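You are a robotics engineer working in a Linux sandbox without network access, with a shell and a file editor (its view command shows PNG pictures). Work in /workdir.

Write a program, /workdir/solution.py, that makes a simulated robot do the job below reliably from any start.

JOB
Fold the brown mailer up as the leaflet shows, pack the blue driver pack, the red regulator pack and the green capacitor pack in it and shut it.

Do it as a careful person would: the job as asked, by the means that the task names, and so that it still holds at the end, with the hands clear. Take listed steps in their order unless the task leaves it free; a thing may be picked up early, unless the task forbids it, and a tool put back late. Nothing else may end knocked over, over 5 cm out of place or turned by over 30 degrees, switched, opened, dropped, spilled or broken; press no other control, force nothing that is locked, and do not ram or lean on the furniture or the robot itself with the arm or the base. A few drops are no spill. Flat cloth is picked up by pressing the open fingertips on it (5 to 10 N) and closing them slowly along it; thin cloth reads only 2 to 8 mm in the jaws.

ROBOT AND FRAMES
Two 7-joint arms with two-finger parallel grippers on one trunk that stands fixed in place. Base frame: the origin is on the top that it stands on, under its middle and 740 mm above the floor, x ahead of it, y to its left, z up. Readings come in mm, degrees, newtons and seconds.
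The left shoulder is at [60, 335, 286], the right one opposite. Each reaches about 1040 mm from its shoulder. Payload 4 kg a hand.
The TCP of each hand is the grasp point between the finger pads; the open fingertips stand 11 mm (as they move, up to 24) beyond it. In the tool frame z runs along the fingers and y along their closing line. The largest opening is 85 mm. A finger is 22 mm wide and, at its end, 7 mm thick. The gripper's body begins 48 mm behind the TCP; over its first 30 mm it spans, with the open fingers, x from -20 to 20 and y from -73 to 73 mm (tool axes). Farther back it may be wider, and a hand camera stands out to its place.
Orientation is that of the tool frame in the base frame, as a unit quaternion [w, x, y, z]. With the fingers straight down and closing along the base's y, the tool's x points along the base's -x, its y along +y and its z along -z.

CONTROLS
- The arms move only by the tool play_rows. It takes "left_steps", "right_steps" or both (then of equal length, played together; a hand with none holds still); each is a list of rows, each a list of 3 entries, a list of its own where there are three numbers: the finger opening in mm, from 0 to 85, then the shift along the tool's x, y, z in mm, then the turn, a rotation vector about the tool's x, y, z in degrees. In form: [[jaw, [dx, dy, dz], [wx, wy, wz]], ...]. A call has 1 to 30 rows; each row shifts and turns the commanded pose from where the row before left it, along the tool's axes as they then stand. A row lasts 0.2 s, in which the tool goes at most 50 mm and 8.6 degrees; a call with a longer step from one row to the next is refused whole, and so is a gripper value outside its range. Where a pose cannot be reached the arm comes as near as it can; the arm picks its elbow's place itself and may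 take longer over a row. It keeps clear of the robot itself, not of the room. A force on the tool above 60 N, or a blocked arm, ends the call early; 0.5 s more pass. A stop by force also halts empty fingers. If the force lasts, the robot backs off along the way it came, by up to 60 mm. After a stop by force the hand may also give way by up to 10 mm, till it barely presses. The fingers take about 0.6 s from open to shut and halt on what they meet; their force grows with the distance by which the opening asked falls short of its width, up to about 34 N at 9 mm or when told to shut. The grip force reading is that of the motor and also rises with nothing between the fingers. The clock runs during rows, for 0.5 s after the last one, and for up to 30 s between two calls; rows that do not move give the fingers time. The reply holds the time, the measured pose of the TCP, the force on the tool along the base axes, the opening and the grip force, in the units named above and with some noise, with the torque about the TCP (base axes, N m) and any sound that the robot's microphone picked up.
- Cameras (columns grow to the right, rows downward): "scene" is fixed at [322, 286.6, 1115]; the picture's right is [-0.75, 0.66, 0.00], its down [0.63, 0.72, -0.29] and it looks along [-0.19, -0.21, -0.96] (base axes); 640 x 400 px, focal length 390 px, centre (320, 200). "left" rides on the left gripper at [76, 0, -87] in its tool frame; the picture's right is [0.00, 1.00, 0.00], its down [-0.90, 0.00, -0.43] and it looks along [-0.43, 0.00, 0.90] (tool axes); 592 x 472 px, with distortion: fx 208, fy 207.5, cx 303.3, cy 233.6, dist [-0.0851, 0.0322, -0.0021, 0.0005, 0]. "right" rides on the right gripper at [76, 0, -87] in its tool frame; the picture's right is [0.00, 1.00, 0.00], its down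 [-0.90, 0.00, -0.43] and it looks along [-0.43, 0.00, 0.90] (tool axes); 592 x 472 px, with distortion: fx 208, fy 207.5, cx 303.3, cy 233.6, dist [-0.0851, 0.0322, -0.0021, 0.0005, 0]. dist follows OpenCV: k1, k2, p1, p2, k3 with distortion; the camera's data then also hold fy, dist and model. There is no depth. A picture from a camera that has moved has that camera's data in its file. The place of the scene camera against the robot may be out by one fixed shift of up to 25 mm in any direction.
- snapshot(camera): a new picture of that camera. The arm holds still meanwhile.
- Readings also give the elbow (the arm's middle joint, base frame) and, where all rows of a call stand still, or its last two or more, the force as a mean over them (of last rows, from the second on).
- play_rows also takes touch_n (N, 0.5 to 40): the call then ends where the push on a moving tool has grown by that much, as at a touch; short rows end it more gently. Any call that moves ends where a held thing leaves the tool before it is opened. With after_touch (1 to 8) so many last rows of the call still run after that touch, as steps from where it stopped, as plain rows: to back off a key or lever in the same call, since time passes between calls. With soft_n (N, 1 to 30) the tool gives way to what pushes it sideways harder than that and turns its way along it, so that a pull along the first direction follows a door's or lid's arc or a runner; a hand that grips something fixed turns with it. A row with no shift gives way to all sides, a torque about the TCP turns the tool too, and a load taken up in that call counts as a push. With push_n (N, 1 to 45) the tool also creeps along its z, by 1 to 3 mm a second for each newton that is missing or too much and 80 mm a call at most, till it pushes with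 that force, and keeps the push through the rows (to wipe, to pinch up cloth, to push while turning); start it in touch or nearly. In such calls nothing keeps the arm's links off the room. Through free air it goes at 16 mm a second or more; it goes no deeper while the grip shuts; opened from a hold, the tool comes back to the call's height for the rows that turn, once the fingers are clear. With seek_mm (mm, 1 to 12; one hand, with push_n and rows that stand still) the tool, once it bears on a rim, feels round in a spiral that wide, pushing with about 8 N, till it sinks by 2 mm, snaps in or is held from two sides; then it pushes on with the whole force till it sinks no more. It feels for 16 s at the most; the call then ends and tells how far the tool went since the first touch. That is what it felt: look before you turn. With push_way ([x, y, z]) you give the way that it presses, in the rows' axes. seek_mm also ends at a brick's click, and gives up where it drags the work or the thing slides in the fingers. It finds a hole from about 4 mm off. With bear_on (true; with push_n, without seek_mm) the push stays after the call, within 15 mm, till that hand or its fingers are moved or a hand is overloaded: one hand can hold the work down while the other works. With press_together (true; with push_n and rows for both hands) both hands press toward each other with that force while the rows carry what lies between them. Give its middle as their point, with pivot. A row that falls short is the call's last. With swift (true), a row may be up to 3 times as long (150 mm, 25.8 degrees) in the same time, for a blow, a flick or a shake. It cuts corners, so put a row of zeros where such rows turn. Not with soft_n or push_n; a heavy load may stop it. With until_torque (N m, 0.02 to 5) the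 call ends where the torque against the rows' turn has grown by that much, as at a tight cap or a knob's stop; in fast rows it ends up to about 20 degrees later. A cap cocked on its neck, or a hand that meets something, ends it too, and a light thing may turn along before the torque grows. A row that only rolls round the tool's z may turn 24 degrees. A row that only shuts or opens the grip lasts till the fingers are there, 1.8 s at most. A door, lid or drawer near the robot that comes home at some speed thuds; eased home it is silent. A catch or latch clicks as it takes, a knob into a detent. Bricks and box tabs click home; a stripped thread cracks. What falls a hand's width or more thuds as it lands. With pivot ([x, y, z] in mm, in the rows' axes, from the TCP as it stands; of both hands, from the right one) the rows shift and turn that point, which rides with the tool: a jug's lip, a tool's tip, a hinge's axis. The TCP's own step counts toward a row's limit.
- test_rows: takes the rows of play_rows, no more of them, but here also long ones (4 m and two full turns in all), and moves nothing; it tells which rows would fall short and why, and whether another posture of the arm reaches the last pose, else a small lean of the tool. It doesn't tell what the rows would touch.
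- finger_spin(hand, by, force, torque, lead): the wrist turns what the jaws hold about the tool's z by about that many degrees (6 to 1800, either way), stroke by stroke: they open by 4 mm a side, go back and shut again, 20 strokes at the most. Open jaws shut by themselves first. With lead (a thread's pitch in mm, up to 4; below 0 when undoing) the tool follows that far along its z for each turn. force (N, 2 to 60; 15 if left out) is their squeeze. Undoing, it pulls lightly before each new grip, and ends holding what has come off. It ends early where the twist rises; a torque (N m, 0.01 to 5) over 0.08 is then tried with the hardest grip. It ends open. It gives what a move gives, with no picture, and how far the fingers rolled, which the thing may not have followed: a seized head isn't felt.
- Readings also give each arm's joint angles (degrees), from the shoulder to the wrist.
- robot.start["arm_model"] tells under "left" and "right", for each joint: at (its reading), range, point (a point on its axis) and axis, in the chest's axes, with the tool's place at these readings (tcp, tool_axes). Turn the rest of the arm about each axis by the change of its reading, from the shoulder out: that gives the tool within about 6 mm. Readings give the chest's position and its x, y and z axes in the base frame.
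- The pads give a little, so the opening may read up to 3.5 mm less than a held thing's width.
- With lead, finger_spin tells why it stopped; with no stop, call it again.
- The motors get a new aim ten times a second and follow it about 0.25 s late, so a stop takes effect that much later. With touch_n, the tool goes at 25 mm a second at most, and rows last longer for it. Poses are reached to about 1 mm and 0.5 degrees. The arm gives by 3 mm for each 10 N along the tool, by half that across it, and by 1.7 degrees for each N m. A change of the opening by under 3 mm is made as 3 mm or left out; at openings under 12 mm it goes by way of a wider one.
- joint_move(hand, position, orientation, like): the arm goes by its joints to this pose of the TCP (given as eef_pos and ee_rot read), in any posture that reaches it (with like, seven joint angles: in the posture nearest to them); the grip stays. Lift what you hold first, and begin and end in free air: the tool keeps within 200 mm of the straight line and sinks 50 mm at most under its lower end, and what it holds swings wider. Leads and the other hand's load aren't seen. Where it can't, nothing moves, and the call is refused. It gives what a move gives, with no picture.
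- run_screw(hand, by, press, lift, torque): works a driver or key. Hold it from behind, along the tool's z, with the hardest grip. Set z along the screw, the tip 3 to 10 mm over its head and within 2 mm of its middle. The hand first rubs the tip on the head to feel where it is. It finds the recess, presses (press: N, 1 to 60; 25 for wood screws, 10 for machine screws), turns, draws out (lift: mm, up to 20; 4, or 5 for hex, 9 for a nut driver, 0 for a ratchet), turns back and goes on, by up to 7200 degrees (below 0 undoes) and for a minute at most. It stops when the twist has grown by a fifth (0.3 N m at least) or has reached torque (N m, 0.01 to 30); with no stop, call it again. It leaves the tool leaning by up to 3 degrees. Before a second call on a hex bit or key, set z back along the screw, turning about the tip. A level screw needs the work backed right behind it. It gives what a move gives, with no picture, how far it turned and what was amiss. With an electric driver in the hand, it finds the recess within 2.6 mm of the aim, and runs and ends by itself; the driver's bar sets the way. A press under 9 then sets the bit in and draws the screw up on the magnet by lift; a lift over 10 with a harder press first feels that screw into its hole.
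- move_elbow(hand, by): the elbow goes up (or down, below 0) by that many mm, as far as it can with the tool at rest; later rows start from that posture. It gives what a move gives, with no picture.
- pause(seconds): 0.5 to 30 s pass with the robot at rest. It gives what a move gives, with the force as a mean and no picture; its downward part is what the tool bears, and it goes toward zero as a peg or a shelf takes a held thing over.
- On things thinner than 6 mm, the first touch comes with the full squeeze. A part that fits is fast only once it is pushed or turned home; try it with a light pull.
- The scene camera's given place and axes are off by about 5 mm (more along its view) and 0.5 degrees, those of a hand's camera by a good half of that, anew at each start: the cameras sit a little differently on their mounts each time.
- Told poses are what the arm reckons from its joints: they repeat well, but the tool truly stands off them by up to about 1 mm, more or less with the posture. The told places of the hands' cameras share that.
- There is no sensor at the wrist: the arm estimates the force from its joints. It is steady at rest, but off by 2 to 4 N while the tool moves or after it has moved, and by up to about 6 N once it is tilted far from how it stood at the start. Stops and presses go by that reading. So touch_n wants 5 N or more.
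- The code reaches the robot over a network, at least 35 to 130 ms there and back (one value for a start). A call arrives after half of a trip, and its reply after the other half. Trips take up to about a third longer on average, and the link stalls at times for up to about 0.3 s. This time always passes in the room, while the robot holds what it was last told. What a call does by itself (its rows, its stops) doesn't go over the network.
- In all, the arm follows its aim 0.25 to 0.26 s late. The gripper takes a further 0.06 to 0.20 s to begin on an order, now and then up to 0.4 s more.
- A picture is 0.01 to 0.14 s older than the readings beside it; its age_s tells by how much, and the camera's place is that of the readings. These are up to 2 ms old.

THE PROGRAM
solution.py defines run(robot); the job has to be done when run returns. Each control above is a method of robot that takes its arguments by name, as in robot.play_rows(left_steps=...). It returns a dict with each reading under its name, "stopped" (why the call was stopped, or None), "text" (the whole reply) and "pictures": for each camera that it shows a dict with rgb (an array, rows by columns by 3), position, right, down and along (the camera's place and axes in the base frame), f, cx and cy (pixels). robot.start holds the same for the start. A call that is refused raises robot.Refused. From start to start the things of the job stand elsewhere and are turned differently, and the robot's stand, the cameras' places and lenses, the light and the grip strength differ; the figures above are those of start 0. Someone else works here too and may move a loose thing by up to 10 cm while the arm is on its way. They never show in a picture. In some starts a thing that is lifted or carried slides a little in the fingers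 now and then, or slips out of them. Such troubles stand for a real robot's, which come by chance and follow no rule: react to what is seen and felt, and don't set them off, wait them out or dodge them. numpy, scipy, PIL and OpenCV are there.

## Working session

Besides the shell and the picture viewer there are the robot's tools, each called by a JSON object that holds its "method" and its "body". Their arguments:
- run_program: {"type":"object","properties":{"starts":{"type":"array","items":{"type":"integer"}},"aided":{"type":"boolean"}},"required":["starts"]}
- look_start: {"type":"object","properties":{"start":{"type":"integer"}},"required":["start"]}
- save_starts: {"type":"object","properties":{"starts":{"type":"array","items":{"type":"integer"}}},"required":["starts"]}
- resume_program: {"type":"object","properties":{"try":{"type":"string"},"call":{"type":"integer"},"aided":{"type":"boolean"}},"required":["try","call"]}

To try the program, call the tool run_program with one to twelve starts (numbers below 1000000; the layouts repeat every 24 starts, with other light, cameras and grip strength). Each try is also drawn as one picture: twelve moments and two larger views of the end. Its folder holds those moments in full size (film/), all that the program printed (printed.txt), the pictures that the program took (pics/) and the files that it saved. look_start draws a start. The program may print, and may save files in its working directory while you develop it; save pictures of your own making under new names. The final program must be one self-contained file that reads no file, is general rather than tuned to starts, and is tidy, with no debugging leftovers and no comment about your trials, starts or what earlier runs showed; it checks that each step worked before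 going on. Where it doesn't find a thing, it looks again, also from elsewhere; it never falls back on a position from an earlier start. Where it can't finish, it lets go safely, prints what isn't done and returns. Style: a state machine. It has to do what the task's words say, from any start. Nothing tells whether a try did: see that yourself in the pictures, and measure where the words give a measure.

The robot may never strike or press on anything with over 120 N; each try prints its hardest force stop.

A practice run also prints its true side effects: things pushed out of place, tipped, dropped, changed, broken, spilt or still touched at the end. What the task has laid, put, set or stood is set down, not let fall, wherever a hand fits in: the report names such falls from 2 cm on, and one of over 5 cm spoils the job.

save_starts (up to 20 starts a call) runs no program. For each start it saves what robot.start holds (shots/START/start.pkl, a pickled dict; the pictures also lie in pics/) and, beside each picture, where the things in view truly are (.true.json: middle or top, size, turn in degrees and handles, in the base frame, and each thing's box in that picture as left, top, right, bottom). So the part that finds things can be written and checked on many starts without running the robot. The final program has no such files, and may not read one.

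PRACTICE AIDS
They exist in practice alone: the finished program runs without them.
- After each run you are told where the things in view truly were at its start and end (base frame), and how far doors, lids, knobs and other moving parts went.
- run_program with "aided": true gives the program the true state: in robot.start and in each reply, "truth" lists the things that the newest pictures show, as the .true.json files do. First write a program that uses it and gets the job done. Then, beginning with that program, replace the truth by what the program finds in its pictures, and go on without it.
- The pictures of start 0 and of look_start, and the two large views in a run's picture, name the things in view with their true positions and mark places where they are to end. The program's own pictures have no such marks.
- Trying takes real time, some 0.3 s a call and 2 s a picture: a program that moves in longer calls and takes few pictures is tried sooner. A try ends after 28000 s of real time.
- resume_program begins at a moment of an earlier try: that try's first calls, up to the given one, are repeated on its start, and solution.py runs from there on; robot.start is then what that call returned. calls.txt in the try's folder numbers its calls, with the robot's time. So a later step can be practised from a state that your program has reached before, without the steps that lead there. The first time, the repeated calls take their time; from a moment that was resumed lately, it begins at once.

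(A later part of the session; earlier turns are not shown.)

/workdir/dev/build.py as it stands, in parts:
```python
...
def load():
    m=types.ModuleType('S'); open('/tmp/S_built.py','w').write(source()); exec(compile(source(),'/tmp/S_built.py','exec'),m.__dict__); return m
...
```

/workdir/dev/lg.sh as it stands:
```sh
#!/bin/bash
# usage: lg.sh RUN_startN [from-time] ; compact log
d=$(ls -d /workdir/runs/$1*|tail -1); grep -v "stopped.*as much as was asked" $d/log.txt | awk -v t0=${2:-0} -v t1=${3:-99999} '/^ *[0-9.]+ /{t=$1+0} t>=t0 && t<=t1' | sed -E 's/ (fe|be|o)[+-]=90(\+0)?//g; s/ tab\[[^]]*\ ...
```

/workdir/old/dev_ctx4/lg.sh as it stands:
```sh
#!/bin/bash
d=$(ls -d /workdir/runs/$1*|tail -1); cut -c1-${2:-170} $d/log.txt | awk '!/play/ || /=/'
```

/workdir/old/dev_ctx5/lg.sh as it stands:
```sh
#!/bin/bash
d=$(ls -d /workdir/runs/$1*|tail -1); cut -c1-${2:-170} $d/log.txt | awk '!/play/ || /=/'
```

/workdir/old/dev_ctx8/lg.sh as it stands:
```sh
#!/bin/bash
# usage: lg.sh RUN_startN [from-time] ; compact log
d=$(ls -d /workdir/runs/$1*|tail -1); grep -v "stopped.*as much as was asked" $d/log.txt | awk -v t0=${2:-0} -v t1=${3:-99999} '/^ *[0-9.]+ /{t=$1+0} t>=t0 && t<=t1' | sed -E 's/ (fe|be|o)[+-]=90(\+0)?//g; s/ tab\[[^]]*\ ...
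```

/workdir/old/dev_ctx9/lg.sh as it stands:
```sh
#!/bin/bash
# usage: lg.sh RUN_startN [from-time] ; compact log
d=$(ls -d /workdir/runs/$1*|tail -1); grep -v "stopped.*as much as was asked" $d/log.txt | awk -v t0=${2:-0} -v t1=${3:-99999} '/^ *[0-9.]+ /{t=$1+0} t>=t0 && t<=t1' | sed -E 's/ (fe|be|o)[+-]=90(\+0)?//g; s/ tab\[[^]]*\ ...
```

{"method": "run_program", "body": {"starts": [144,145,148,147,149,150,151,166], "aided": true}}

```text
start 144: the program ran to its end; ended at 963 s after 467 calls; force stops 0; side effects: none; picture: runs/055_start144/film.png
truly, at the start (base frame, mm): brown mailer middle [181.0, 98.0, 2.0], turned 71.0 degrees; blue driver pack middle [194.0, -206.0, 11.0], turned -6.0 degrees; brown mailer inside top [177.0, 100.0, 3.0], turned 71.0 degrees; red regulator pack middle [234.0, 477.0, 11.0], turned 129.0 degrees; green capacitor pack middle [15.0, -207.0, 11.0], turned -74.0 degrees; brown mailer front wall middle [268.0, 68.0, 2.0], turned to 0.0 degrees (shut 90.0, open 0.0); brown mailer left front ear middle [227.0, -46.0, 2.0], turned to -0.0 degrees (shut 90.0, open 0.0); brown mailer right inner wall middle [249.0, 292.0, 2.0], turned to 0.0 degrees (shut 90.0, open 0.0); brown mailer right front ear middle [307.0, 182.0, 2.0], turned to -0.0 degrees (shut 90.0, open 0.0); brown mailer right wall top middle [237.0, 257.0, 2.0], turned to 0.0 degrees (shut 90.0, open 0.0); brown mailer left outer wall middle [137.0, -26.0, 2.0], turned to -0.0 degrees (shut 90.0, open 0.0); brown mailer right outer wall middle [225.0, 223.0, 2.0], turned to -0.0 degrees (shut 90.0, open 0.0); brown mailer left wall top middle [125.0, -61.0, 2.0], turned to 0.0 degrees (shut 90.0, open 0.0); brown mailer left inner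 wall middle [113.0, -95.0, 2.0], turned to 0.0 degrees (shut 90.0, open 0.0)
truly, at the end (base frame, mm): brown mailer middle [216.0, 116.0, 45.0], turned 176.0 degrees; blue driver pack middle [194.0, -209.0, 11.0], turned -5.0 degrees; brown mailer inside top [216.0, 112.0, 43.0], turned 176.0 degrees; red regulator pack middle [234.0, 477.0, 11.0], turned 129.0 degrees; green capacitor pack middle [200.0, -359.0, 11.0], turned -180.0 degrees; brown mailer front wall middle [217.0, 132.0, 112.0], turned to 88.3 degrees (shut 90.0, open 0.0); brown mailer left front ear middle [311.0, 108.0, 92.0], turned to 89.7 degrees (shut 90.0, open 0.0); brown mailer right front ear middle [121.0, 121.0, 93.0], turned to 88.5 degrees (shut 90.0, open 0.0); brown mailer left outer wall middle [348.0, 107.0, 45.0], turned to 0.0 degrees (shut 90.0, open 0.0); brown mailer left wall top middle [384.0, 105.0, 44.0], turned to 0.8 degrees (shut 90.0, open 0.0); brown mailer left back ear middle [309.0, 45.0, 34.0], turned to 84.2 degrees (shut 90.0, open 0.0); brown mailer left inner wall middle [420.0, 101.0, 45.0], turned to 0.9 degrees (shut 90.0, open 0.0)
truly, parts that move: brown mailer front wall turns from 90 (shut) to 0 (open) degrees: 0 at the start, 0 to 152.7 on the way, 88.3 at the end; brown mailer left front ear turns from 90 (shut) to 0 (open) degrees: -0 at the start, -50.3 to 155.9 on the way, 89.7 at the end; brown mailer right inner wall turns from 90 (shut) to 0 (open) degrees: 0 at the start, 0 to 0 on the way, -0 at the end; brown mailer right front ear turns from 90 (shut) to 0 (open) degrees: -0 at the start, -50.3 to 153.8 on the way, 88.5 at the end; brown mailer right wall top turns from 90 (shut) to 0 (open) degrees: 0 at the start, -0.1 to 0 on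 the way, -0.1 at the end; brown mailer left outer wall turns from 90 (shut) to 0 (open) degrees: -0 at the start, -0 to 7.5 on the way, 0 at the end; brown mailer right outer wall turns from 90 (shut) to 0 (open) degrees: -0 at the start, -0 to 0.9 on the way, 0.1 at the end; brown mailer left wall top turns from 90 (shut) to 0 (open) degrees: 0 at the start, 0 to 1.9 on the way, 0.8 at the end
Trouble with finding the things: the blue pack is not to be seen
Trouble with the side walls: stopped in row 4 (left hand): the held thing left the tool; the commanded pose is now the measured one
Trouble with the side walls: the mailer is not to be seen
Trouble with the side walls: the mailer is not to be seen
Trouble with the side walls: the mailer is not to be seen
Trouble with the side walls: the mailer is not to be seen
Trouble with the side walls: the mailer is not to be seen

start 145: the program ran to its end; ended at 1418 s after 546 calls; force stops 0; side effects: spares box lid is still touched; spares box flap is still touched; spares box right side is still touched; spares box right roll is still touched; picture: runs/055_start145/film.png
truly, at the start (base frame, mm): brown mailer middle [133.0, -49.0, 2.0], turned -87.0 degrees; blue driver pack middle [270.0, 323.0, 11.0], turned -20.0 degrees; brown mailer inside top [137.0, -49.0, 3.0], turned -87.0 degrees; red regulator pack middle [333.0, -305.0, 11.0], turned -164.0 degrees; green capacitor pack middle [239.0, 219.0, 11.0], turned -104.0 degrees; leaflet middle [475.0, 315.0, 133.0], turned -79.0 degrees; brown mailer tuck flap middle [404.0, -36.0, 2.0], turned to -0.0 degrees (shut 90.0, open 0.0); brown mailer right lid wing middle [322.0, -152.0, 2.0], turned to 0.0 degrees (shut 90.0, open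 0.0); brown mailer lid middle [317.0, -40.0, 2.0], turned to -0.0 degrees (shut 90.0, open 0.0); brown mailer left lid wing middle [311.0, 72.0, 2.0], turned to 0.0 degrees (shut 90.0, open 0.0); brown mailer right back ear middle [230.0, -166.0, 2.0], turned to 0.0 degrees (shut 90.0, open 0.0); brown mailer back wall middle [226.0, -44.0, 2.0], turned to -0.0 degrees (shut 90.0, open 0.0); brown mailer left back ear middle [218.0, 77.0, 2.0], turned to 0.0 degrees (shut 90.0, open 0.0); brown mailer right outer wall middle [140.0, -181.0, 2.0], turned to -0.0 degrees (shut 90.0, open 0.0); brown mailer right wall top middle [141.0, -218.0, 2.0], turned to 0.0 degrees (shut 90.0, open 0.0); brown mailer right inner wall middle [143.0, -254.0, 2.0], turned to 0.0 degrees (shut 90.0, open 0.0)
truly, at the end (base frame, mm): brown mailer middle [366.0, -303.0, 2.0], turned 145.0 degrees; blue driver pack middle [370.0, -296.0, 36.0], turned 145.0 degrees; red regulator pack middle [388.0, -328.0, 14.0], turned -124.0 degrees; brown mailer right wall top middle [289.0, -248.0, 69.0], turned to 81.2 degrees (shut 90.0, open 0.0); brown mailer tuck flap middle [391.0, -268.0, 86.0], turned to 119.0 degrees (shut 90.0, open 0.0); brown mailer right lid wing middle [297.0, -250.0, 70.0], turned to 90.4 degrees (shut 90.0, open 0.0); brown mailer lid middle [362.0, -308.0, 92.0], turned to 65.4 degrees (shut 90.0, open 0.0); brown mailer right outer wall middle [286.0, -246.0, 35.0], turned to 90.4 degrees (shut 90.0, open 0.0); brown mailer right inner wall middle [291.0, -250.0, 36.0], turned to 98.1 degrees (shut 90.0, open 0.0); brown mailer front wall middle [400.0, -254.0, 35.0], turned to 89.5 degrees (shut 90.0, open 0.0); brown mailer left lid wing middle [440.0,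 -350.0, 70.0], turned to 89.3 degrees (shut 90.0, open 0.0); brown mailer left wall top middle [444.0, -357.0, 69.0], turned to 89.7 degrees (shut 90.0, open 0.0); brown mailer left front ear middle [463.0, -330.0, 34.0], turned to 89.5 degrees (shut 90.0, open 0.0); brown mailer left inner wall middle [441.0, -355.0, 36.0], turned to 89.7 degrees (shut 90.0, open 0.0); brown mailer back wall middle [332.0, -351.0, 35.0], turned to 90.0 degrees (shut 90.0, open 0.0); brown mailer left outer wall middle [447.0, -359.0, 35.0], turned to 89.6 degrees (shut 90.0, open 0.0)
truly, parts that move: brown mailer tuck flap turns from 90 (shut) to 0 (open) degrees: -0 at the start, -0 to 119.6 on the way, 119 at the end; brown mailer right lid wing turns from 90 (shut) to 0 (open) degrees: 0 at the start, 0 to 153.8 on the way, 90.4 at the end; brown mailer lid turns from 90 (shut) to 0 (open) degrees: -0 at the start, -36.1 to 66.3 on the way, 65.4 at the end; brown mailer left lid wing turns from 90 (shut) to 0 (open) degrees: 0 at the start, 0 to 151.8 on the way, 89.3 at the end; brown mailer right back ear turns from 90 (shut) to 0 (open) degrees: 0 at the start, 0 to 149.1 on the way, 90 at the end; brown mailer back wall turns from 90 (shut) to 0 (open) degrees: -0 at the start, -0.2 to 129.1 on the way, 90 at the end; brown mailer left back ear turns from 90 (shut) to 0 (open) degrees: 0 at the start, 0 to 149 on the way, 89.5 at the end; brown mailer right outer wall turns from 90 (shut) to 0 (open) degrees: -0 at the start, -0 to 90.4 on the way, 90.4 at the end
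Trouble with packing: the fingers do not have the red pack
Trouble with packing: the fingers do not have the red pack
Trouble with packing: the fingers do not have the red pack
Trouble with the lid wings: the joints of the left arm do not allow the move
Trouble with shutting the lid: the flap did not go in behind the front wall
Trouble with shutting the lid: the flap did not go in behind the front wall
Trouble with shutting the lid: the flap did not go in behind the front wall

start 148: the program ran to its end; ended at 751 s after 281 calls; force stops 0; side effects: none; picture: runs/055_start148/film.png
truly, at the start (base frame, mm): brown mailer middle [197.0, 367.0, 2.0], turned -100.0 degrees; blue driver pack middle [46.0, 730.0, 11.0], turned -81.0 degrees; brown mailer inside top [200.0, 366.0, 3.0], turned -100.0 degrees; red regulator pack middle [228.0, 41.0, 11.0], turned 120.0 degrees; green capacitor pack middle [306.0, 679.0, 11.0], turned 46.0 degrees; leaflet middle [482.0, -429.0, 133.0], turned -90.0 degrees; leaflet middle [512.0, 729.0, 133.0], turned -93.0 degrees; card divider middle [246.0, -200.0, 48.0], turned -90.0 degrees; brown mailer left lid wing middle [397.0, 445.0, 2.0], turned to 0.0 degrees (shut 90.0, open 0.0); brown mailer left back ear middle [308.0, 470.0, 2.0], turned to 0.0 degrees (shut 90.0, open 0.0); brown mailer left inner wall middle [232.0, 569.0, 2.0], turned to 0.0 degrees (shut 90.0, open 0.0); brown mailer left wall top middle [226.0, 533.0, 2.0], turned to 0.0 degrees (shut 90.0, open 0.0); grid tote middle [180.0, -430.0, 36.0], turned -90.0 degrees; brown mailer left outer wall middle [220.0, 497.0, 2.0], turned to -0.0 degrees (shut 90.0, open 0.0); brown mailer lid middle [377.0, 335.0, 2.0], turned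 to -0.0 degrees (shut 90.0, open 0.0); yellow stick lamp middle [244.0, -611.0, 63.0], turned 70.0 degrees
truly, at the end (base frame, mm): brown mailer middle [408.0, 51.0, 2.0], turned 102.0 degrees; blue driver pack middle [46.0, 730.0, 11.0], turned -81.0 degrees; brown mailer inside top [405.0, 50.0, 3.0], turned 102.0 degrees; red regulator pack middle [408.0, 17.0, 14.0], turned 12.0 degrees; green capacitor pack middle [304.0, 680.0, 11.0], turned 46.0 degrees; brown mailer tuck flap middle [317.0, 31.0, 209.0], turned to 0.9 degrees (shut 90.0, open 0.0); brown mailer left lid wing middle [361.0, -74.0, 125.0], turned to 0.1 degrees (shut 90.0, open 0.0); brown mailer right lid wing middle [314.0, 145.0, 125.0], turned to 1.0 degrees (shut 90.0, open 0.0); brown mailer lid middle [337.0, 35.0, 124.0], turned to -14.1 degrees (shut 90.0, open 0.0); brown mailer right wall top middle [388.0, 144.0, 69.0], turned to 87.2 degrees (shut 90.0, open 0.0); brown mailer left wall top middle [429.0, -42.0, 69.0], turned to 89.0 degrees (shut 90.0, open 0.0); brown mailer right outer wall middle [388.0, 147.0, 35.0], turned to 89.6 degrees (shut 90.0, open 0.0); brown mailer right inner wall middle [389.0, 140.0, 36.0], turned to 92.2 degrees (shut 90.0, open 0.0); brown mailer left inner wall middle [428.0, -39.0, 36.0], turned to 90.4 degrees (shut 90.0, open 0.0); brown mailer left outer wall middle [429.0, -45.0, 35.0], turned to 89.6 degrees (shut 90.0, open 0.0); brown mailer left front ear middle [461.0, -35.0, 34.0], turned to 89.5 degrees (shut 90.0, open 0.0)
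truly, parts that move: brown mailer left lid wing turns from 90 (shut) to 0 (open) degrees: 0 at the start, 0 to 0.1 on the way, 0.1 at the end; brown mailer left back ear turns from 90 (shut) to 0 (open) degrees: 0 at the start, 0 to 151.8 on the way, 89.5 at the end; brown mailer left inner wall turns from 90 (shut) to 0 (open) degrees: 0 at the start, 0 to 97.4 on the way, 90.4 at the end; brown mailer left wall top turns from 90 (shut) to 0 (open) degrees: 0 at the start, 0 to 99.5 on the way, 89 at the end; brown mailer left outer wall turns from 90 (shut) to 0 (open) degrees: -0 at the start, -0 to 90.3 on the way, 89.6 at the end; brown mailer lid turns from 90 (shut) to 0 (open) degrees: -0 at the start, -31.3 to 9.2 on the way, -14.1 at the end; brown mailer back wall turns from 90 (shut) to 0 (open) degrees: -0 at the start, -0 to 125.8 on the way, 90 at the end; brown mailer tuck flap turns from 90 (shut) to 0 (open) degrees: -0 at the start, -0 to 3.4 on the way, 0.9 at the end
Trouble with packing: the left arm fell short

start 147: the program ran to its end; ended at 884 s after 354 calls; force stops 0; side effects: none; picture: runs/055_start147/film.png
truly, at the start (base frame, mm): brown mailer middle [280.0, -150.0, 2.0], turned 123.0 degrees; blue driver pack middle [231.0, -439.0, 11.0], turned 179.0 degrees; brown mailer inside top [277.0, -152.0, 3.0], turned 123.0 degrees; red regulator pack middle [168.0, 283.0, 11.0], turned 6.0 degrees; green capacitor pack middle [145.0, -556.0, 11.0], turned -153.0 degrees; brown mailer front wall middle [357.0, -99.0, 2.0], turned to 0.0 degrees (shut 90.0, open 0.0); brown mailer left front ear middle [423.0, -201.0, 2.0], turned to -0.0 degrees (shut 90.0, open 0.0); brown mailer left inner wall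 middle [393.0, -321.0, 2.0], turned to 0.0 degrees (shut 90.0, open 0.0); brown mailer right front ear middle [289.0, 1.0, 2.0], turned to -0.0 degrees (shut 90.0, open 0.0); brown mailer left wall top middle [373.0, -291.0, 2.0], turned to 0.0 degrees (shut 90.0, open 0.0); brown mailer left outer wall middle [353.0, -260.0, 2.0], turned to -0.0 degrees (shut 90.0, open 0.0); brown mailer left back ear middle [271.0, -302.0, 2.0], turned to 0.0 degrees (shut 90.0, open 0.0); brown mailer left lid wing middle [189.0, -345.0, 2.0], turned to 0.0 degrees (shut 90.0, open 0.0); brown mailer right outer wall middle [207.0, -40.0, 2.0], turned to -0.0 degrees (shut 90.0, open 0.0)
truly, at the end (base frame, mm): brown mailer right wall top middle [364.0, 66.0, 69.0], turned to 85.8 degrees (shut 90.0, open 0.0); brown mailer left wall top middle [378.0, -123.0, 69.0], turned to 88.3 degrees (shut 90.0, open 0.0); brown mailer lid middle [371.0, -29.0, 66.0], turned to 91.2 degrees (shut 90.0, open 0.0); brown mailer right lid wing middle [364.0, 58.0, 41.0], turned to 89.5 degrees (shut 90.0, open 0.0); brown mailer left lid wing middle [376.0, -116.0, 41.0], turned to 89.1 degrees (shut 90.0, open 0.0); brown mailer right inner wall middle [365.0, 63.0, 36.0], turned to 93.5 degrees (shut 90.0, open 0.0); brown mailer right outer wall middle [364.0, 70.0, 35.0], turned to 89.6 degrees (shut 90.0, open 0.0); brown mailer left inner wall middle [377.0, -120.0, 36.0], turned to 91.1 degrees (shut 90.0, open 0.0); brown mailer left outer wall middle [378.0, -127.0, 35.0], turned to 89.6 degrees (shut 90.0, open 0.0); brown mailer right front ear middle [397.0, 69.0, 34.0], turned to 89.5 degrees (shut 90.0, open 0.0); brown mailer back wall middle [313.0, -33.0, 35.0], turned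 to 90.9 degrees (shut 90.0, open 0.0); brown mailer tuck flap middle [427.0, -25.0, 34.0], turned to 88.4 degrees (shut 90.0, open 0.0); brown mailer front wall middle [430.0, -24.0, 35.0], turned to 89.2 degrees (shut 90.0, open 0.0)
truly, parts that move: brown mailer front wall turns from 90 (shut) to 0 (open) degrees: 0 at the start, 0 to 149.6 on the way, 89.2 at the end; brown mailer left front ear turns from 90 (shut) to 0 (open) degrees: -0 at the start, -38.6 to 156 on the way, 89.5 at the end; brown mailer left inner wall turns from 90 (shut) to 0 (open) degrees: 0 at the start, 0 to 97.4 on the way, 91.1 at the end; brown mailer right front ear turns from 90 (shut) to 0 (open) degrees: -0 at the start, -38.6 to 154 on the way, 89.5 at the end; brown mailer left wall top turns from 90 (shut) to 0 (open) degrees: 0 at the start, 0 to 99.6 on the way, 88.3 at the end; brown mailer left outer wall turns from 90 (shut) to 0 (open) degrees: -0 at the start, -0 to 90.3 on the way, 89.6 at the end; brown mailer left back ear turns from 90 (shut) to 0 (open) degrees: 0 at the start, 0 to 147.1 on the way, 89.5 at the end; brown mailer left lid wing turns from 90 (shut) to 0 (open) degrees: 0 at the start, 0 to 151.3 on the way, 89.1 at the end
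Trouble with the back wall: it found no way there; nothing moved
The mailer is folded, packed and shut.

start 149: the program ran to its end; ended at 919 s after 366 calls; force stops 0; side effects: spares driver is still touched; picture: runs/055_start149/film.png
truly, at the start (base frame, mm): brown mailer middle [340.0, -168.0, 2.0], turned 80.0 degrees; blue driver pack middle [115.0, -560.0, 11.0], turned 48.0 degrees; brown mailer inside top [336.0, -167.0, 3.0], turned 80.0 degrees; red regulator pack middle [173.0, 149.0, 11.0], turned -174.0 degrees; green capacitor pack middle [278.0, -595.0, 11.0], turned -70.0 degrees; brown mailer right wall top middle [369.0, -1.0, 2.0], turned to 0.0 degrees (shut 90.0, open 0.0); brown mailer right inner wall middle [375.0, 34.0, 2.0], turned to 0.0 degrees (shut 90.0, open 0.0); brown mailer right outer wall middle [363.0, -38.0, 2.0], turned to -0.0 degrees (shut 90.0, open 0.0); brown mailer right front ear middle [451.0, -64.0, 2.0], turned to -0.0 degrees (shut 90.0, open 0.0); brown mailer right back ear middle [271.0, -32.0, 2.0], turned to 0.0 degrees (shut 90.0, open 0.0); brown mailer front wall middle [431.0, -184.0, 2.0], turned to 0.0 degrees (shut 90.0, open 0.0); brown mailer back wall middle [248.0, -152.0, 2.0], turned to -0.0 degrees (shut 90.0, open 0.0); brown mailer right lid wing middle [178.0, -25.0, 2.0], turned to 0.0 degrees (shut 90.0, open 0.0); brown mailer lid middle [159.0, -136.0, 2.0], turned to -0.0 degrees (shut 90.0, open 0.0); brown mailer left outer wall middle [317.0, -298.0, 2.0], turned to -0.0 degrees (shut 90.0, open 0.0); brown mailer left front ear middle [408.0, -303.0, 2.0], turned to -0.0 degrees (shut 90.0, open 0.0)
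truly, at the end (base frame, mm): brown mailer middle [360.0, 129.0, 2.0], turned -120.0 degrees; blue driver pack middle [43.0, -518.0, 20.0], turned -20.0 degrees; red regulator pack middle [382.0, 153.0, 14.0], turned -30.0 degrees; green capacitor pack middle [354.0, 99.0, 14.0], turned 150.0 degrees; leaflet middle [-114.0, -504.0, 133.0], turned 89.0 degrees; card divider middle [286.0, 400.0, 48.0], turned 90.0 degrees; brown mailer left lid wing middle [481.0, 189.0, 124.0], turned to 1.0 degrees (shut 90.0, open 0.0); card divider middle [242.0, 400.0, 48.0], turned 90.0 degrees; brown mailer left wall top middle [407.0, 212.0, 69.0], turned to 89.6 degrees (shut 90.0, open 0.0); card divider middle [198.0, 400.0, 48.0], turned 90.0 degrees; brown mailer tuck flap middle [448.0, 79.0, 207.0], turned to 1.0 degrees (shut 90.0, open 0.0); brown mailer left inner wall middle [405.0, 209.0, 36.0], turned to 89.8 degrees (shut 90.0, open 0.0); divider block middle [220.0, 400.0, 13.0], turned 90.0 degrees; card divider middle [154.0, 400.0, 48.0], turned 90.0 degrees; brown mailer lid middle [426.0, 92.0, 123.0], turned to -18.0 degrees (shut 90.0, open 0.0); grid tote middle [220.0, 630.0, 36.0], turned 90.0 degrees
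truly, parts that move: brown mailer right wall top turns from 90 (shut) to 0 (open) degrees: 0 at the start, 0 to 99 on the way, 87.3 at the end; brown mailer right inner wall turns from 90 (shut) to 0 (open) degrees: 0 at the start, 0 to 98 on the way, 92.1 at the end; brown mailer right outer wall turns from 90 (shut) to 0 (open) degrees: -0 at the start, -0.1 to 90.3 on the way, 89.6 at the end; brown mailer right front ear turns from 90 (shut) to 0 (open) degrees: -0 at the start, -51.4 to 160.5 on the way, 89.5 at the end; brown mailer right back ear turns from 90 (shut) to 0 (open) degrees: 0 at the start, 0 to 145.7 on the way, 89.5 at the end; brown mailer front wall turns from 90 (shut) to 0 (open) degrees: 0 at the start, 0 to 153 on the way, 89.3 at the end; brown mailer back wall turns from 90 (shut) to 0 (open) degrees: -0 at the start, -0 to 130.5 on the way, 90.5 at the end; brown mailer right lid wing turns from 90 (shut) to 0 (open) degrees: 0 at the start, 0 to 0.1 on the way, 0 at the end
Trouble with the side walls: the right arm fell short
Trouble with packing: it found no way there; nothing moved
Trouble with packing: the fingers do not have the blue pack
Trouble with packing: the fingers do not have the blue pack
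Trouble with packing: the blue pack is not to be seen
Trouble with packing: the fingers do not have the blue pack
Trouble with packing: the fingers do not have the blue pack

start 150: the program ran to its end; ended at 917 s after 357 calls; force stops 0; side effects: none; picture: runs/055_start150/film.png
truly, at the start (base frame, mm): brown mailer middle [214.0, -44.0, 2.0], turned 60.0 degrees; blue driver pack middle [262.0, -316.0, 11.0], turned -36.0 degrees; brown mailer inside top [210.0, -42.0, 3.0], turned 60.0 degrees; red regulator pack middle [159.0, 314.0, 11.0], turned 70.0 degrees; green capacitor pack middle [211.0, -464.0, 11.0], turned 47.0 degrees; brown mailer right front ear middle [354.0, 14.0, 2.0], turned to -0.0 degrees (shut 90.0, open 0.0); brown mailer right inner wall middle [318.0, 133.0, 2.0], turned to 0.0 degrees (shut 90.0, open 0.0); brown mailer right wall top middle [299.0, 101.0, 2.0], turned to 0.0 degrees (shut 90.0, open 0.0); brown mailer right outer wall middle [281.0, 70.0, 2.0], turned to -0.0 degrees (shut 90.0, open 0.0); brown mailer left front ear middle [231.0, -195.0, 2.0], turned to -0.0 degrees (shut 90.0, open 0.0); brown mailer front wall middle [293.0, -91.0, 2.0], turned to 0.0 degrees (shut 90.0, open 0.0)
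truly, at the end (base frame, mm): brown mailer right wall top middle [322.0, 67.0, 69.0], turned to 86.7 degrees (shut 90.0, open 0.0); brown mailer left wall top middle [346.0, -122.0, 69.0], turned to 88.7 degrees (shut 90.0, open 0.0); brown mailer lid middle [333.0, -28.0, 71.0], turned to 87.5 degrees (shut 90.0, open 0.0); brown mailer right lid wing middle [323.0, 59.0, 46.0], turned to 89.0 degrees (shut 90.0, open 0.0); brown mailer left lid wing middle [345.0, -114.0, 46.0], turned to 89.0 degrees (shut 90.0, open 0.0); brown mailer right inner wall middle [323.0, 63.0, 36.0], turned to 92.7 degrees (shut 90.0, open 0.0); brown mailer right outer wall middle [322.0, 70.0, 35.0], turned to 89.6 degrees (shut 90.0, open 0.0); brown mailer left inner wall middle [345.0, -118.0, 36.0], turned to 90.7 degrees (shut 90.0, open 0.0); brown mailer left outer wall middle [346.0, -125.0, 35.0], turned to 89.6 degrees (shut 90.0, open 0.0); brown mailer back wall middle [276.0, -35.0, 35.0], turned to 90.0 degrees (shut 90.0, open 0.0); brown mailer tuck flap middle [389.0, -21.0, 44.0], turned to 92.0 degrees (shut 90.0, open 0.0); brown mailer front wall middle [393.0, -20.0, 35.0], turned to 89.5 degrees (shut 90.0, open 0.0)
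truly, parts that move: brown mailer right front ear turns from 90 (shut) to 0 (open) degrees: -0 at the start, -53.1 to 154.9 on the way, 89.5 at the end; brown mailer right inner wall turns from 90 (shut) to 0 (open) degrees: 0 at the start, 0 to 99.2 on the way, 92.7 at the end; brown mailer right wall top turns from 90 (shut) to 0 (open) degrees: 0 at the start, 0 to 99.5 on the way, 86.7 at the end; brown mailer right outer wall turns from 90 (shut) to 0 (open) degrees: -0 at the start, -0.1 to 90.4 on the way, 89.6 at the end; brown mailer left front ear turns from 90 (shut) to 0 (open) degrees: -0 at the start, -53.1 to 155.8 on the way, 89.5 at the end; brown mailer front wall turns from 90 (shut) to 0 (open) degrees: 0 at the start, 0 to 153.5 on the way, 89.5 at the end; brown mailer right lid wing turns from 90 (shut) to 0 (open) degrees: 0 at the start, 0 to 150.6 on the way, 89 at the end; brown mailer right back ear turns from 90 (shut) to 0 (open) degrees: 0 at the start, 0 to 148.6 on the way, 89.5 at the end
The mailer is folded, packed and shut.

start 151: the program ran to its end; ended at 874 s after 344 calls; force stops 0; side effects: none; picture: runs/055_start151/film.png
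truly, at the start (base frame, mm): brown mailer middle [212.0, -130.0, 2.0], turned 59.0 degrees; blue driver pack middle [230.0, -384.0, 11.0], turned -45.0 degrees; brown mailer inside top [208.0, -128.0, 3.0], turned 59.0 degrees; red regulator pack middle [166.0, 235.0, 11.0], turned -24.0 degrees; green capacitor pack middle [183.0, -492.0, 11.0], turned -156.0 degrees; brown mailer right front ear middle [352.0, -73.0, 2.0], turned to -0.0 degrees (shut 90.0, open 0.0); brown mailer right inner wall middle [317.0, 46.0, 2.0], turned to 0.0 degrees (shut 90.0, open 0.0); brown mailer right wall top middle [298.0, 15.0, 2.0], turned to 0.0 degrees (shut 90.0, open 0.0); brown mailer right outer wall middle [279.0, -17.0, 2.0], turned to -0.0 degrees (shut 90.0, open 0.0); brown mailer left front ear middle [228.0, -281.0, 2.0], turned to -0.0 degrees (shut 90.0, open 0.0); brown mailer front wall middle [291.0, -177.0, 2.0], turned to 0.0 degrees (shut 90.0, open 0.0)
truly, at the end (base frame, mm): brown mailer right wall top middle [336.0, 62.0, 69.0], turned to 89.3 degrees (shut 90.0, open 0.0); brown mailer left wall top middle [352.0, -128.0, 69.0], turned to 87.5 degrees (shut 90.0, open 0.0); brown mailer lid middle [343.0, -33.0, 66.0], turned to 91.3 degrees (shut 90.0, open 0.0); brown mailer right lid wing middle [335.0, 53.0, 42.0], turned to 90.2 degrees (shut 90.0, open 0.0); brown mailer left lid wing middle [350.0, -119.0, 42.0], turned to 91.7 degrees (shut 90.0, open 0.0); brown mailer right outer wall middle [336.0, 65.0, 35.0], turned to 89.6 degrees (shut 90.0, open 0.0); brown mailer right inner wall middle [336.0, 58.0, 36.0], turned to 90.1 degrees (shut 90.0, open 0.0); brown mailer left inner wall middle [351.0, -124.0, 36.0], turned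 to 91.9 degrees (shut 90.0, open 0.0); brown mailer left outer wall middle [352.0, -132.0, 35.0], turned to 89.6 degrees (shut 90.0, open 0.0); brown mailer back wall middle [285.0, -38.0, 35.0], turned to 90.8 degrees (shut 90.0, open 0.0); brown mailer tuck flap middle [400.0, -29.0, 34.0], turned to 88.3 degrees (shut 90.0, open 0.0); brown mailer front wall middle [403.0, -28.0, 35.0], turned to 89.3 degrees (shut 90.0, open 0.0)
truly, parts that move: brown mailer right front ear turns from 90 (shut) to 0 (open) degrees: -0 at the start, -50.3 to 153.4 on the way, 89.5 at the end; brown mailer right inner wall turns from 90 (shut) to 0 (open) degrees: 0 at the start, 0 to 99.2 on the way, 90.1 at the end; brown mailer right wall top turns from 90 (shut) to 0 (open) degrees: 0 at the start, 0 to 99.5 on the way, 89.3 at the end; brown mailer right outer wall turns from 90 (shut) to 0 (open) degrees: -0 at the start, -0.1 to 90.4 on the way, 89.6 at the end; brown mailer left front ear turns from 90 (shut) to 0 (open) degrees: -0 at the start, -50.3 to 154.3 on the way, 89.5 at the end; brown mailer front wall turns from 90 (shut) to 0 (open) degrees: 0 at the start, 0 to 152.7 on the way, 89.3 at the end; brown mailer back wall turns from 90 (shut) to 0 (open) degrees: -0 at the start, -0 to 130 on the way, 90.8 at the end; brown mailer left back ear turns from 90 (shut) to 0 (open) degrees: 0 at the start, 0 to 150.4 on the way, 89.5 at the end
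The mailer is folded, packed and shut.

start 166: the program ran to its end; ended at 1416 s after 542 calls; force stops 0; side effects: none; picture: runs/055_start166/film.png
truly, at the start (base frame, mm): brown mailer middle [196.0, -93.0, 2.0], turned 76.0 degrees; blue driver pack middle [212.0, -385.0, 11.0], turned -114.0 degrees; brown mailer inside top [192.0, -92.0, 3.0], turned 76.0 degrees; red regulator pack middle [70.0, 150.0, 11.0], turned -1.0 degrees; green capacitor pack middle [14.0, -456.0, 11.0], turned -120.0 degrees; brown mailer right front ear middle [315.0, 1.0, 2.0], turned to -0.0 degrees (shut 90.0, open 0.0); brown mailer front wall middle [285.0, -116.0, 2.0], turned to 0.0 degrees (shut 90.0, open 0.0); brown mailer right outer wall middle [229.0, 34.0, 2.0], turned to -0.0 degrees (shut 90.0, open 0.0); brown mailer right wall top middle [238.0, 70.0, 2.0], turned to 0.0 degrees (shut 90.0, open 0.0); brown mailer right inner wall middle [247.0, 105.0, 2.0], turned to 0.0 degrees (shut 90.0, open 0.0); brown mailer left front ear middle [254.0, -234.0, 2.0], turned to -0.0 degrees (shut 90.0, open 0.0); brown mailer right back ear middle [138.0, 47.0, 2.0], turned to 0.0 degrees (shut 90.0, open 0.0); brown mailer back wall middle [106.0, -70.0, 2.0], turned to -0.0 degrees (shut 90.0, open 0.0); brown mailer left outer wall middle [163.0, -221.0, 2.0], turned to -0.0 degrees (shut 90.0, open 0.0); brown mailer left wall top middle [154.0, -257.0, 2.0], turned to 0.0 degrees (shut 90.0, open 0.0); brown mailer left back ear middle [78.0, -188.0, 2.0], turned to 0.0 degrees (shut 90.0, open 0.0)
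truly, at the end (base frame, mm): brown mailer left wall top middle [279.0, 126.0, 69.0], turned to 84.2 degrees (shut 90.0, open 0.0); brown mailer left lid wing middle [270.0, 127.0, 51.0], turned to 90.5 degrees (shut 90.0, open 0.0); brown mailer lid middle [184.0, 119.0, 76.0], turned to 82.1 degrees (shut 90.0, open 0.0); brown mailer left outer wall middle [282.0, 126.0, 35.0], turned to 89.6 degrees (shut 90.0, open 0.0); brown mailer tuck flap middle [180.0, 176.0, 53.0], turned to 96.5 degrees (shut 90.0, open 0.0); brown mailer back wall middle [187.0, 62.0, 35.0], turned to 90.5 degrees (shut 90.0, open 0.0); brown mailer front wall middle [180.0, 179.0, 35.0], turned to 89.5 degrees (shut 90.0, open 0.0); brown mailer right wall top middle [89.0, 114.0, 69.0], turned to 89.2 degrees (shut 90.0, open 0.0); brown mailer right outer wall middle [85.0, 114.0, 35.0], turned to 89.6 degrees (shut 90.0, open 0.0); card divider middle [136.0, 550.0, 48.0], turned 90.0 degrees
truly, parts that move: brown mailer right front ear turns from 90 (shut) to 0 (open) degrees: -0 at the start, -58.6 to 155.8 on the way, 89.5 at the end; brown mailer front wall turns from 90 (shut) to 0 (open) degrees: 0 at the start, 0 to 155.1 on the way, 89.5 at the end; brown mailer right outer wall turns from 90 (shut) to 0 (open) degrees: -0 at the start, -0 to 90.4 on the way, 89.6 at the end; brown mailer right wall top turns from 90 (shut) to 0 (open) degrees: 0 at the start, 0 to 99.7 on the way, 89.2 at the end; brown mailer right inner wall turns from 90 (shut) to 0 (open) degrees: 0 at the start, 0 to 98.7 on the way, 90.2 at the end; brown mailer left front ear turns from 90 (shut) to 0 (open) degrees: -0 at the start, -58.6 to 156.9 on the way, 89.5 at the end; brown mailer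 right back ear turns from 90 (shut) to 0 (open) degrees: 0 at the start, 0 to 154.3 on the way, 89.5 at the end; brown mailer back wall turns from 90 (shut) to 0 (open) degrees: -0 at the start, -0.2 to 130.2 on the way, 90.5 at the end
Trouble with packing: the pack did not get down to its place
Trouble with packing: the fingers do not have the blue pack
Trouble with the lid wings: stopped in row 10 (left hand): the arm was blocked; the commanded pose is now the measured one
Trouble with the lid wings: stopped in row 10 (left hand): the arm was blocked; the commanded pose is now the measured one
Trouble with the lid wings: stopped in row 10 (left hand): the arm was blocked; the commanded pose is now the measured one
Trouble with shutting the lid: the flap did not go in behind the front wall
Trouble with shutting the lid: no place was found where the arms can do this
```

```bash
cd /workdir; for s in 144 145 148 147 149 150 151 166; do tail -1 runs/055_start$s/log.txt; done; W=230 dev/lg.sh 055_start144 | head -60
```

```text
mem 470 MB cpu 51
mem 508 MB cpu 55
mem 576 MB cpu 27
mem 477 MB cpu 32
mem 486 MB cpu 33
mem 478 MB cpu 32
mem 478 MB cpu 31
mem 478 MB cpu 43
  0.0 == survey  |181,98,2 y71 t0| 
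!! Trouble with finding the things: the blue pack is not to be seen
 42.4 == recover  |181,98,2 y71 t0| 
   survey (+0.3 +0.1 -0.5) red(+0.5 +0.1 +0.1) green(-1.1 -0.5 -0.1) blue(-0.8 -0.1 +0.9) far 645.0
 93.1 == make_room  |181,98,2 y71 t0| 
   pick 110 green right tilt -33 skew -38 (+3.9 +8.5 +37.9) > (+3.9 +8.9 +38.1) w35.7
131.3 == make_room  |181,98,2 y71 t0| 
   plan 0s: ('way 11 by left', [], [])
   inspect 4 views 5s (+0.5 +0.2 -0.1) sup0.99/885 F=0-2 fe-=0+1 fe+=-0+1 green(+10.0 -1.0 +0.0)
199.0 == front_wall  |179,99,2 y71 t0| 
   plan 0s: ('way 11 by left', [], [])
   inspect 4 views 4s (+0.0 -0.4 +0.2) sup0.99/880 F=0-3 fe-=0+0 fe+=-0+1 green(+10.0 -1.0 +0.0)
264.0 == front_wall  |178,101,2 y71 t0| 
   plan 0s: ('way 11 by left', [], [])
   inspect 2 views 2s (+0.1 -0.1 -0.5) sup0.96/496 F=90+1 fe-=-25+1 fe+=-25-0 green(+10.0 -1.0 +0.0)
323.6 == front_wall  |176,102,2 y72 t0| F=90 fe-=-25 fe+=-25
   plan 1s: ('way 1 by left', [(['right'], '(216.1, 101.9, -33.5)')], [])
   inspect 2 views 1s (+0.6 +0.3 -0.2) sup0.97/465 B=70+0 L=-19+1
422.8 == back_wall  |212,97,2 y-33 t0| F=90 B=70 L=-19 T=1 fe-=-24 w-=1 fe+=-25
   plan 1s: ('way 0 by left', [(['right'], '(212.6, 117.3, 34.3)')], [])
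   inspect 2 views 1s (-0.8 -0.5 +0.3) sup0.97/442 fe+=89-2 be+=87-1
503.3 == ears  |212,115,2 y34 t0| F=88 B=64 L=-19 T=1 fe-=-24 i-=1 fe+=89 be+=87
   plan 1s: ('way 0 by right', [(['left'], '(211.2, -65.5, 154.3)')], [])
   inspect 2 views 1s (+0.5 -0.9 -0.4) sup0.96/401+1 be-=84+2
589.3 == ears  |212,-66,2 y155 t0| F=88 B=61 L=-19 T=1 be-=84 i-=1 fe+=88 be+=86
   plan 1s: ('way 1 by right', [(['right'], '(232.5, -86.9, 132.1)')], ['blue', 'blue'])
   plan 0s: ('way 0 by left', [(['right'], '(212.5, 73.1, 177.1)')], [])
   pick 633 blue left tilt 0 skew 0 (-0.4 +1.5 +1.1) > (-2.4 +0.5 +0.3) w39.5
   stopped 635: stopped in row 4 (left hand): the held thing left the tool
!! Trouble with the side walls: stopped in row 4 (left hand): the held thing left the tool
634.6 == recover L[8 281 118] F[2 1 -1] g0 |216,116,45 y176 t48| 
!! Trouble with the side walls: the mailer is not to be seen
700.2 == recover  |216,116,45 y176 t48| 
!! Trouble with the side walls: the mailer is not to be seen
767.4 == recover  |216,116,45 y176 t48| 
!! Trouble with the side walls: the mailer is not to be seen
834.0 == recover  |216,116,45 y176 t48| 
!! Trouble with the side walls: the mailer is not to be seen
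896.4 == recover  |216,116,45 y176 t48| 
!! Trouble with the side walls: the mailer is not to be seen
too many troubles
963.3 == end recover  |216,116,45 y176 t48| F=88 B=61 L=-19 T=1 be-=84 i-=1 fe+=88 be+=86
mem 470 MB cpu 51
```

View /workdir/runs/055_start144/film.png

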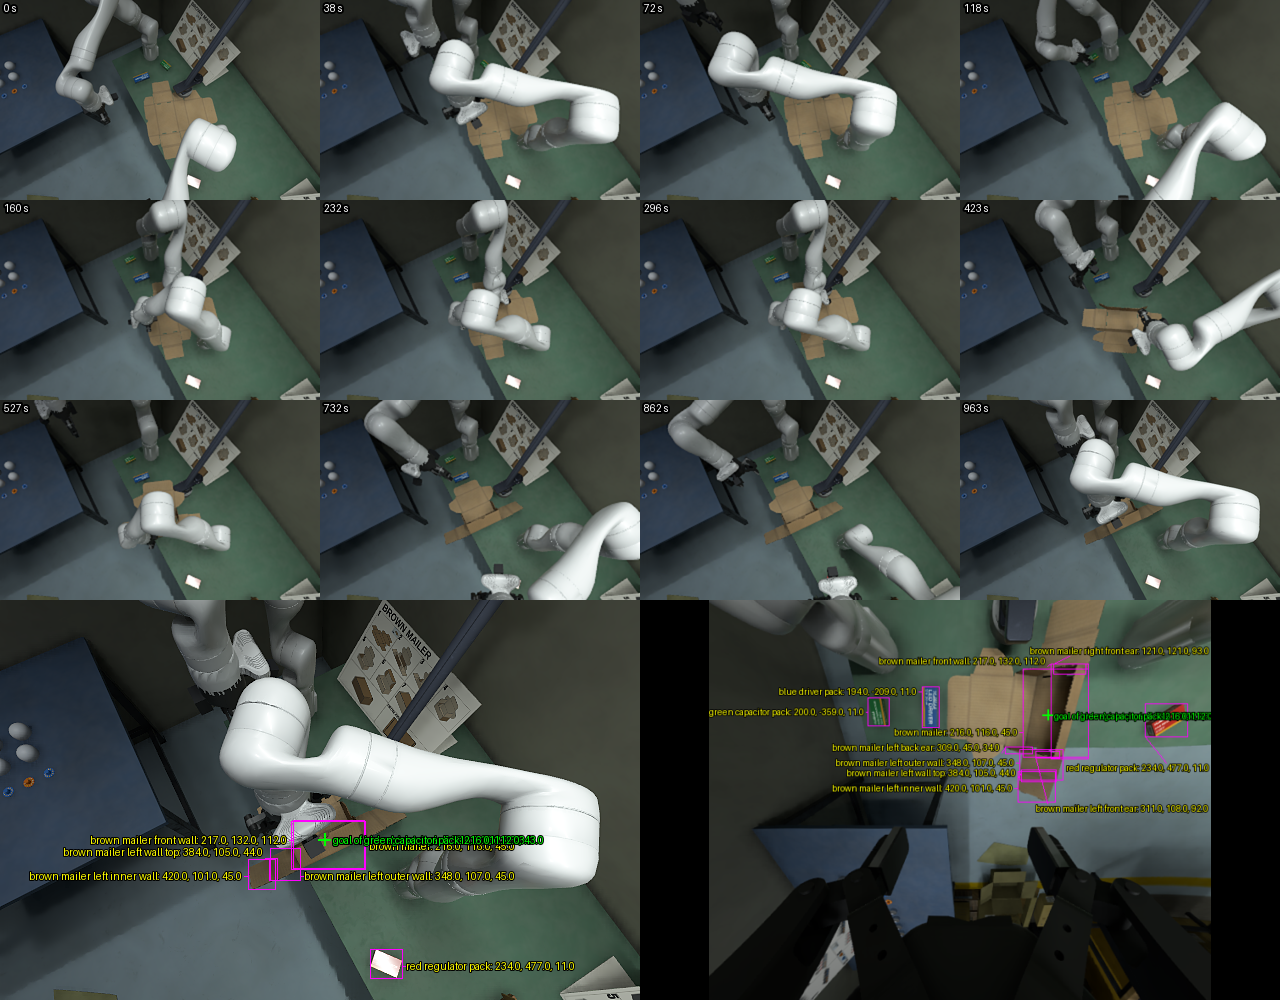

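```bash
cd /workdir; cat tmp/v.py; cat dev/sheet.py; ls runs/055_start144/*.pkl | sed 's/.*\///' | tr '\n' ' ' | cut -c1-2500; awk '$0 ~ /[0-9]/' runs/055_start144/calls.txt | awk '{print}' | sed -n '1,3p'; grep -n " 6[0-3][0-9]\.[0-9]" runs/055_start144/calls.txt | cut -c1-200
```

```text
import sys,pickle,glob; sys.path.insert(0,'/workdir/dev')
from sheet import *
import cv2
run=sys.argv[1]; ims=[]
for t in sys.argv[2:]:
    if t.startswith('f'): ims.append(cv2.resize(cv2.imread(glob.glob(f'runs/{run}/film/{t[1:]}*')[0])[:,:,::-1],(592,472))); continue
    p=pickle.load(open(sorted(glob.glob(f'runs/{run}/pic_{t}*'))[0],'rb')); ims.append(p['pic']['rgb'])
sheet(ims,3 if len(ims)!=4 else 2,scale=0.8)
import glob,pickle,cv2,numpy as np,sys
def files(run,start): return sorted(glob.glob(f'/workdir/runs/{run}_start{start}/pic_*.pkl'),key=lambda f:f.split('pic_')[1])
def pics(run,start): return [pickle.load(open(f,'rb')) for f in files(run,start)]
def sheet(ims,cols,out='/workdir/tmp/a.png',scale=1):
    if scale!=1: ims=[cv2.resize(i,None,fx=scale,fy=scale,interpolation=cv2.INTER_AREA) for i in ims]
    h=max(i.shape[0] for i in ims); w=max(i.shape[1] for i in ims)
    ims=[np.pad(i,((0,h-i.shape[0]),(0,w-i.shape[1]),(0,0))) for i in ims]; ims+=[0*ims[0]]*(-len(ims)%cols)
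    cv2.imwrite(out,np.vstack([np.hstack(ims[i:i+cols]) for i in range(0,len(ims),cols)])[:,:,::-1])
pic_0005.3_left.pkl pic_0007.7_left.pkl pic_0009.9_left.pkl pic_0011.8_left.pkl pic_0014.4_right.pkl pic_0016.8_right.pkl pic_0019.0_right.pkl pic_0021.4_right.pkl pic_0025.0_left.pkl pic_0027.3_left.pkl pic_0029.6_left.pkl pic_0031.9_left.pkl pic_0035.4_right.pkl pic_0037.7_right.pkl pic_0040.1_right.pkl pic_0042.4_right.pkl pic_0050.9_left.pkl pic_0053.0_left.pkl pic_0055.1_left.pkl pic_0057.1_left.pkl pic_0059.8_right.pkl pic_0062.1_right.pkl pic_0064.4_right.pkl pic_0066.7_right.pkl pic_0072.3_left.pkl pic_0074.5_left.pkl pic_0076.8_left.pkl pic_0079.0_left.pkl pic_0086.4_right.pkl pic_0088.6_right.pkl pic_0091.0_right.pkl pic_0093.1_right.pkl pic_0106.6_right.pkl pic_0142.5_right.pkl pic_0150.8_left.pkl pic_0191.7_left.pkl pic_0193.6_right.pkl pic_0199.0_left.pkl pic_0199.0_right.pkl pic_0205.8_right.pkl pic_0216.2_left.pkl pic_0256.9_left.pkl pic_0258.8_right.pkl pic_0264.0_left.pkl pic_0264.0_right.pkl pic_0270.6_right.pkl pic_0281.0_left.pkl pic_0321.7_left.pkl pic_0323.6_right.pkl pic_0331.6_right.pkl pic_0351.6_left.pkl pic_0420.9_left.pkl pic_0422.8_right.pkl pic_0427.1_right.pkl pic_0452.0_right.pkl pic_0460.9_left.pkl pic_0501.6_left.pkl pic_0503.3_right.pkl pic_0514.3_left.pkl pic_0538.8_left.pkl pic_0548.7_right.pkl pic_0587.4_left.pkl pic_0589.3_right.pkl pic_0602.5_right.pkl pic_0630.0_left.pkl pic_0644.9_left.pkl pic_0646.6_right.pkl pic_0651.1_left.pkl pic_0651.1_right.pkl pic_0659.1_left.pkl pic_0661.3_left.pkl pic_0663.2_left.pkl pic_0665.4_left.pkl pic_0669.3_right.pkl pic_0671.4_right.pkl pic_0673.4_right.pkl pic_0675.5_right.pkl pic_0679.0_left.pkl pic_0681.1_left.pkl pic_0683.2_left.pkl pic_0685.2_left.pkl pic_0693.9_right.pkl pic_0696.0_right.pkl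 pic_0698.2_right.pkl pic_0700.2_right.pkl pic_0712.9_left.pkl pic_0712.9_right.pkl pic_0717.4_left.pkl pic_0717.4_right.pkl pic_0725.4_left.pkl pic_0727.7_left.pkl pic_0730.0_left.pkl pic_0732.2_left.pkl pic_0739.5_right.pkl pic_0741.8_right.pkl pic_0744.1_right.pkl pic_0746.4_right.pkl pic_0749.9_left.pkl pic_0752.2_left.pkl pic_0754.5_left.pkl pic_0756.8_left.pkl pic_0760.4_right.pkl pic_0762.7_right.pkl pic_0765.1_right.pkl pic_0767.4_right.pkl pic_0779.2_left.pkl pic_0779.2_right.pkl pic_0783.8_left.pkl pic_0783.8_right.pkl pic_0791.8_left.pkl pic_0794.2_left.pkl pic_0796.2_left.pkl pic_0798.2_left.pkl pic_0800.7_right.pkl pic_0803.0_right.pkl pic_0805.4_right.pkl pic_0807.7_right.pkl pic_0813.3_left.pkl pic_0815.5_left.pkl pic_0817.8_left.pkl pic_0820.0_left.pkl pic_0827.3_right.pkl 
1 1.4 s play_rows
2 2.6 s play_rows
3 5.3 s joint_move
249:249 602.5 s joint_move
250:250 602.6 s test_rows
251:251 602.7 s snapshot
252:252 604.7 s play_rows
253:253 608.7 s play_rows
254:254 612.0 s play_rows
255:255 616.3 s play_rows
256:256 621.6 s joint_move
257:257 626.8 s joint_move
258:258 626.9 s test_rows
259:259 628.5 s play_rows
260:260 630.0 s play_rows
261:261 630.1 s snapshot
262:262 633.3 s play_rows
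263:263 634.6 s play_rows
264:264 636.8 s play_rows
```

```bash
cd /workdir; ls runs/055_start144/film | tr '\n' ' '; dev/py tmp/v.py 055_start144 0602.5 0630.0 0644.9; dev/py - <<'EOF'
import pickle,numpy as np
for t in ('0602.5_right','0630.0_left'):
    p=pickle.load(open(f'/workdir/runs/055_start144/pic_{t}.pkl','rb')); m=p['truth']['brown mailer']; print(m['centre'],m['yaw'],m['tilt'],'brown mailer' in p['fresh'],{k:np.round(v) for k,v in p['reading'].items() if 'pos' in k or 'elbow' in k})
EOF
```

```text
00_0s.png 01_38s.png 02_72s.png 03_118s.png 04_160s.png 05_232s.png 06_296s.png 07_423s.png 08_527s.png 09_732s.png 10_862s.png 11_963s.png [212.0, -66.0, 2.0] 155.0 0 True {'left_eef_pos': array([400., 430., 370.]), 'left_elbow': array([ 97., 344., 705.]), 'right_eef_pos': array([306., -44., 330.]), 'right_elbow': array([ 114., -283.,  701.])}
[213.0, 87.0, 3.0] 177.0 1 True {'left_eef_pos': array([ 193., -207.,  141.]), 'left_elbow': array([137.,  63., 602.]), 'right_eef_pos': array([ 400., -430.,  370.]), 'right_elbow': array([  99., -345.,  705.])}
```

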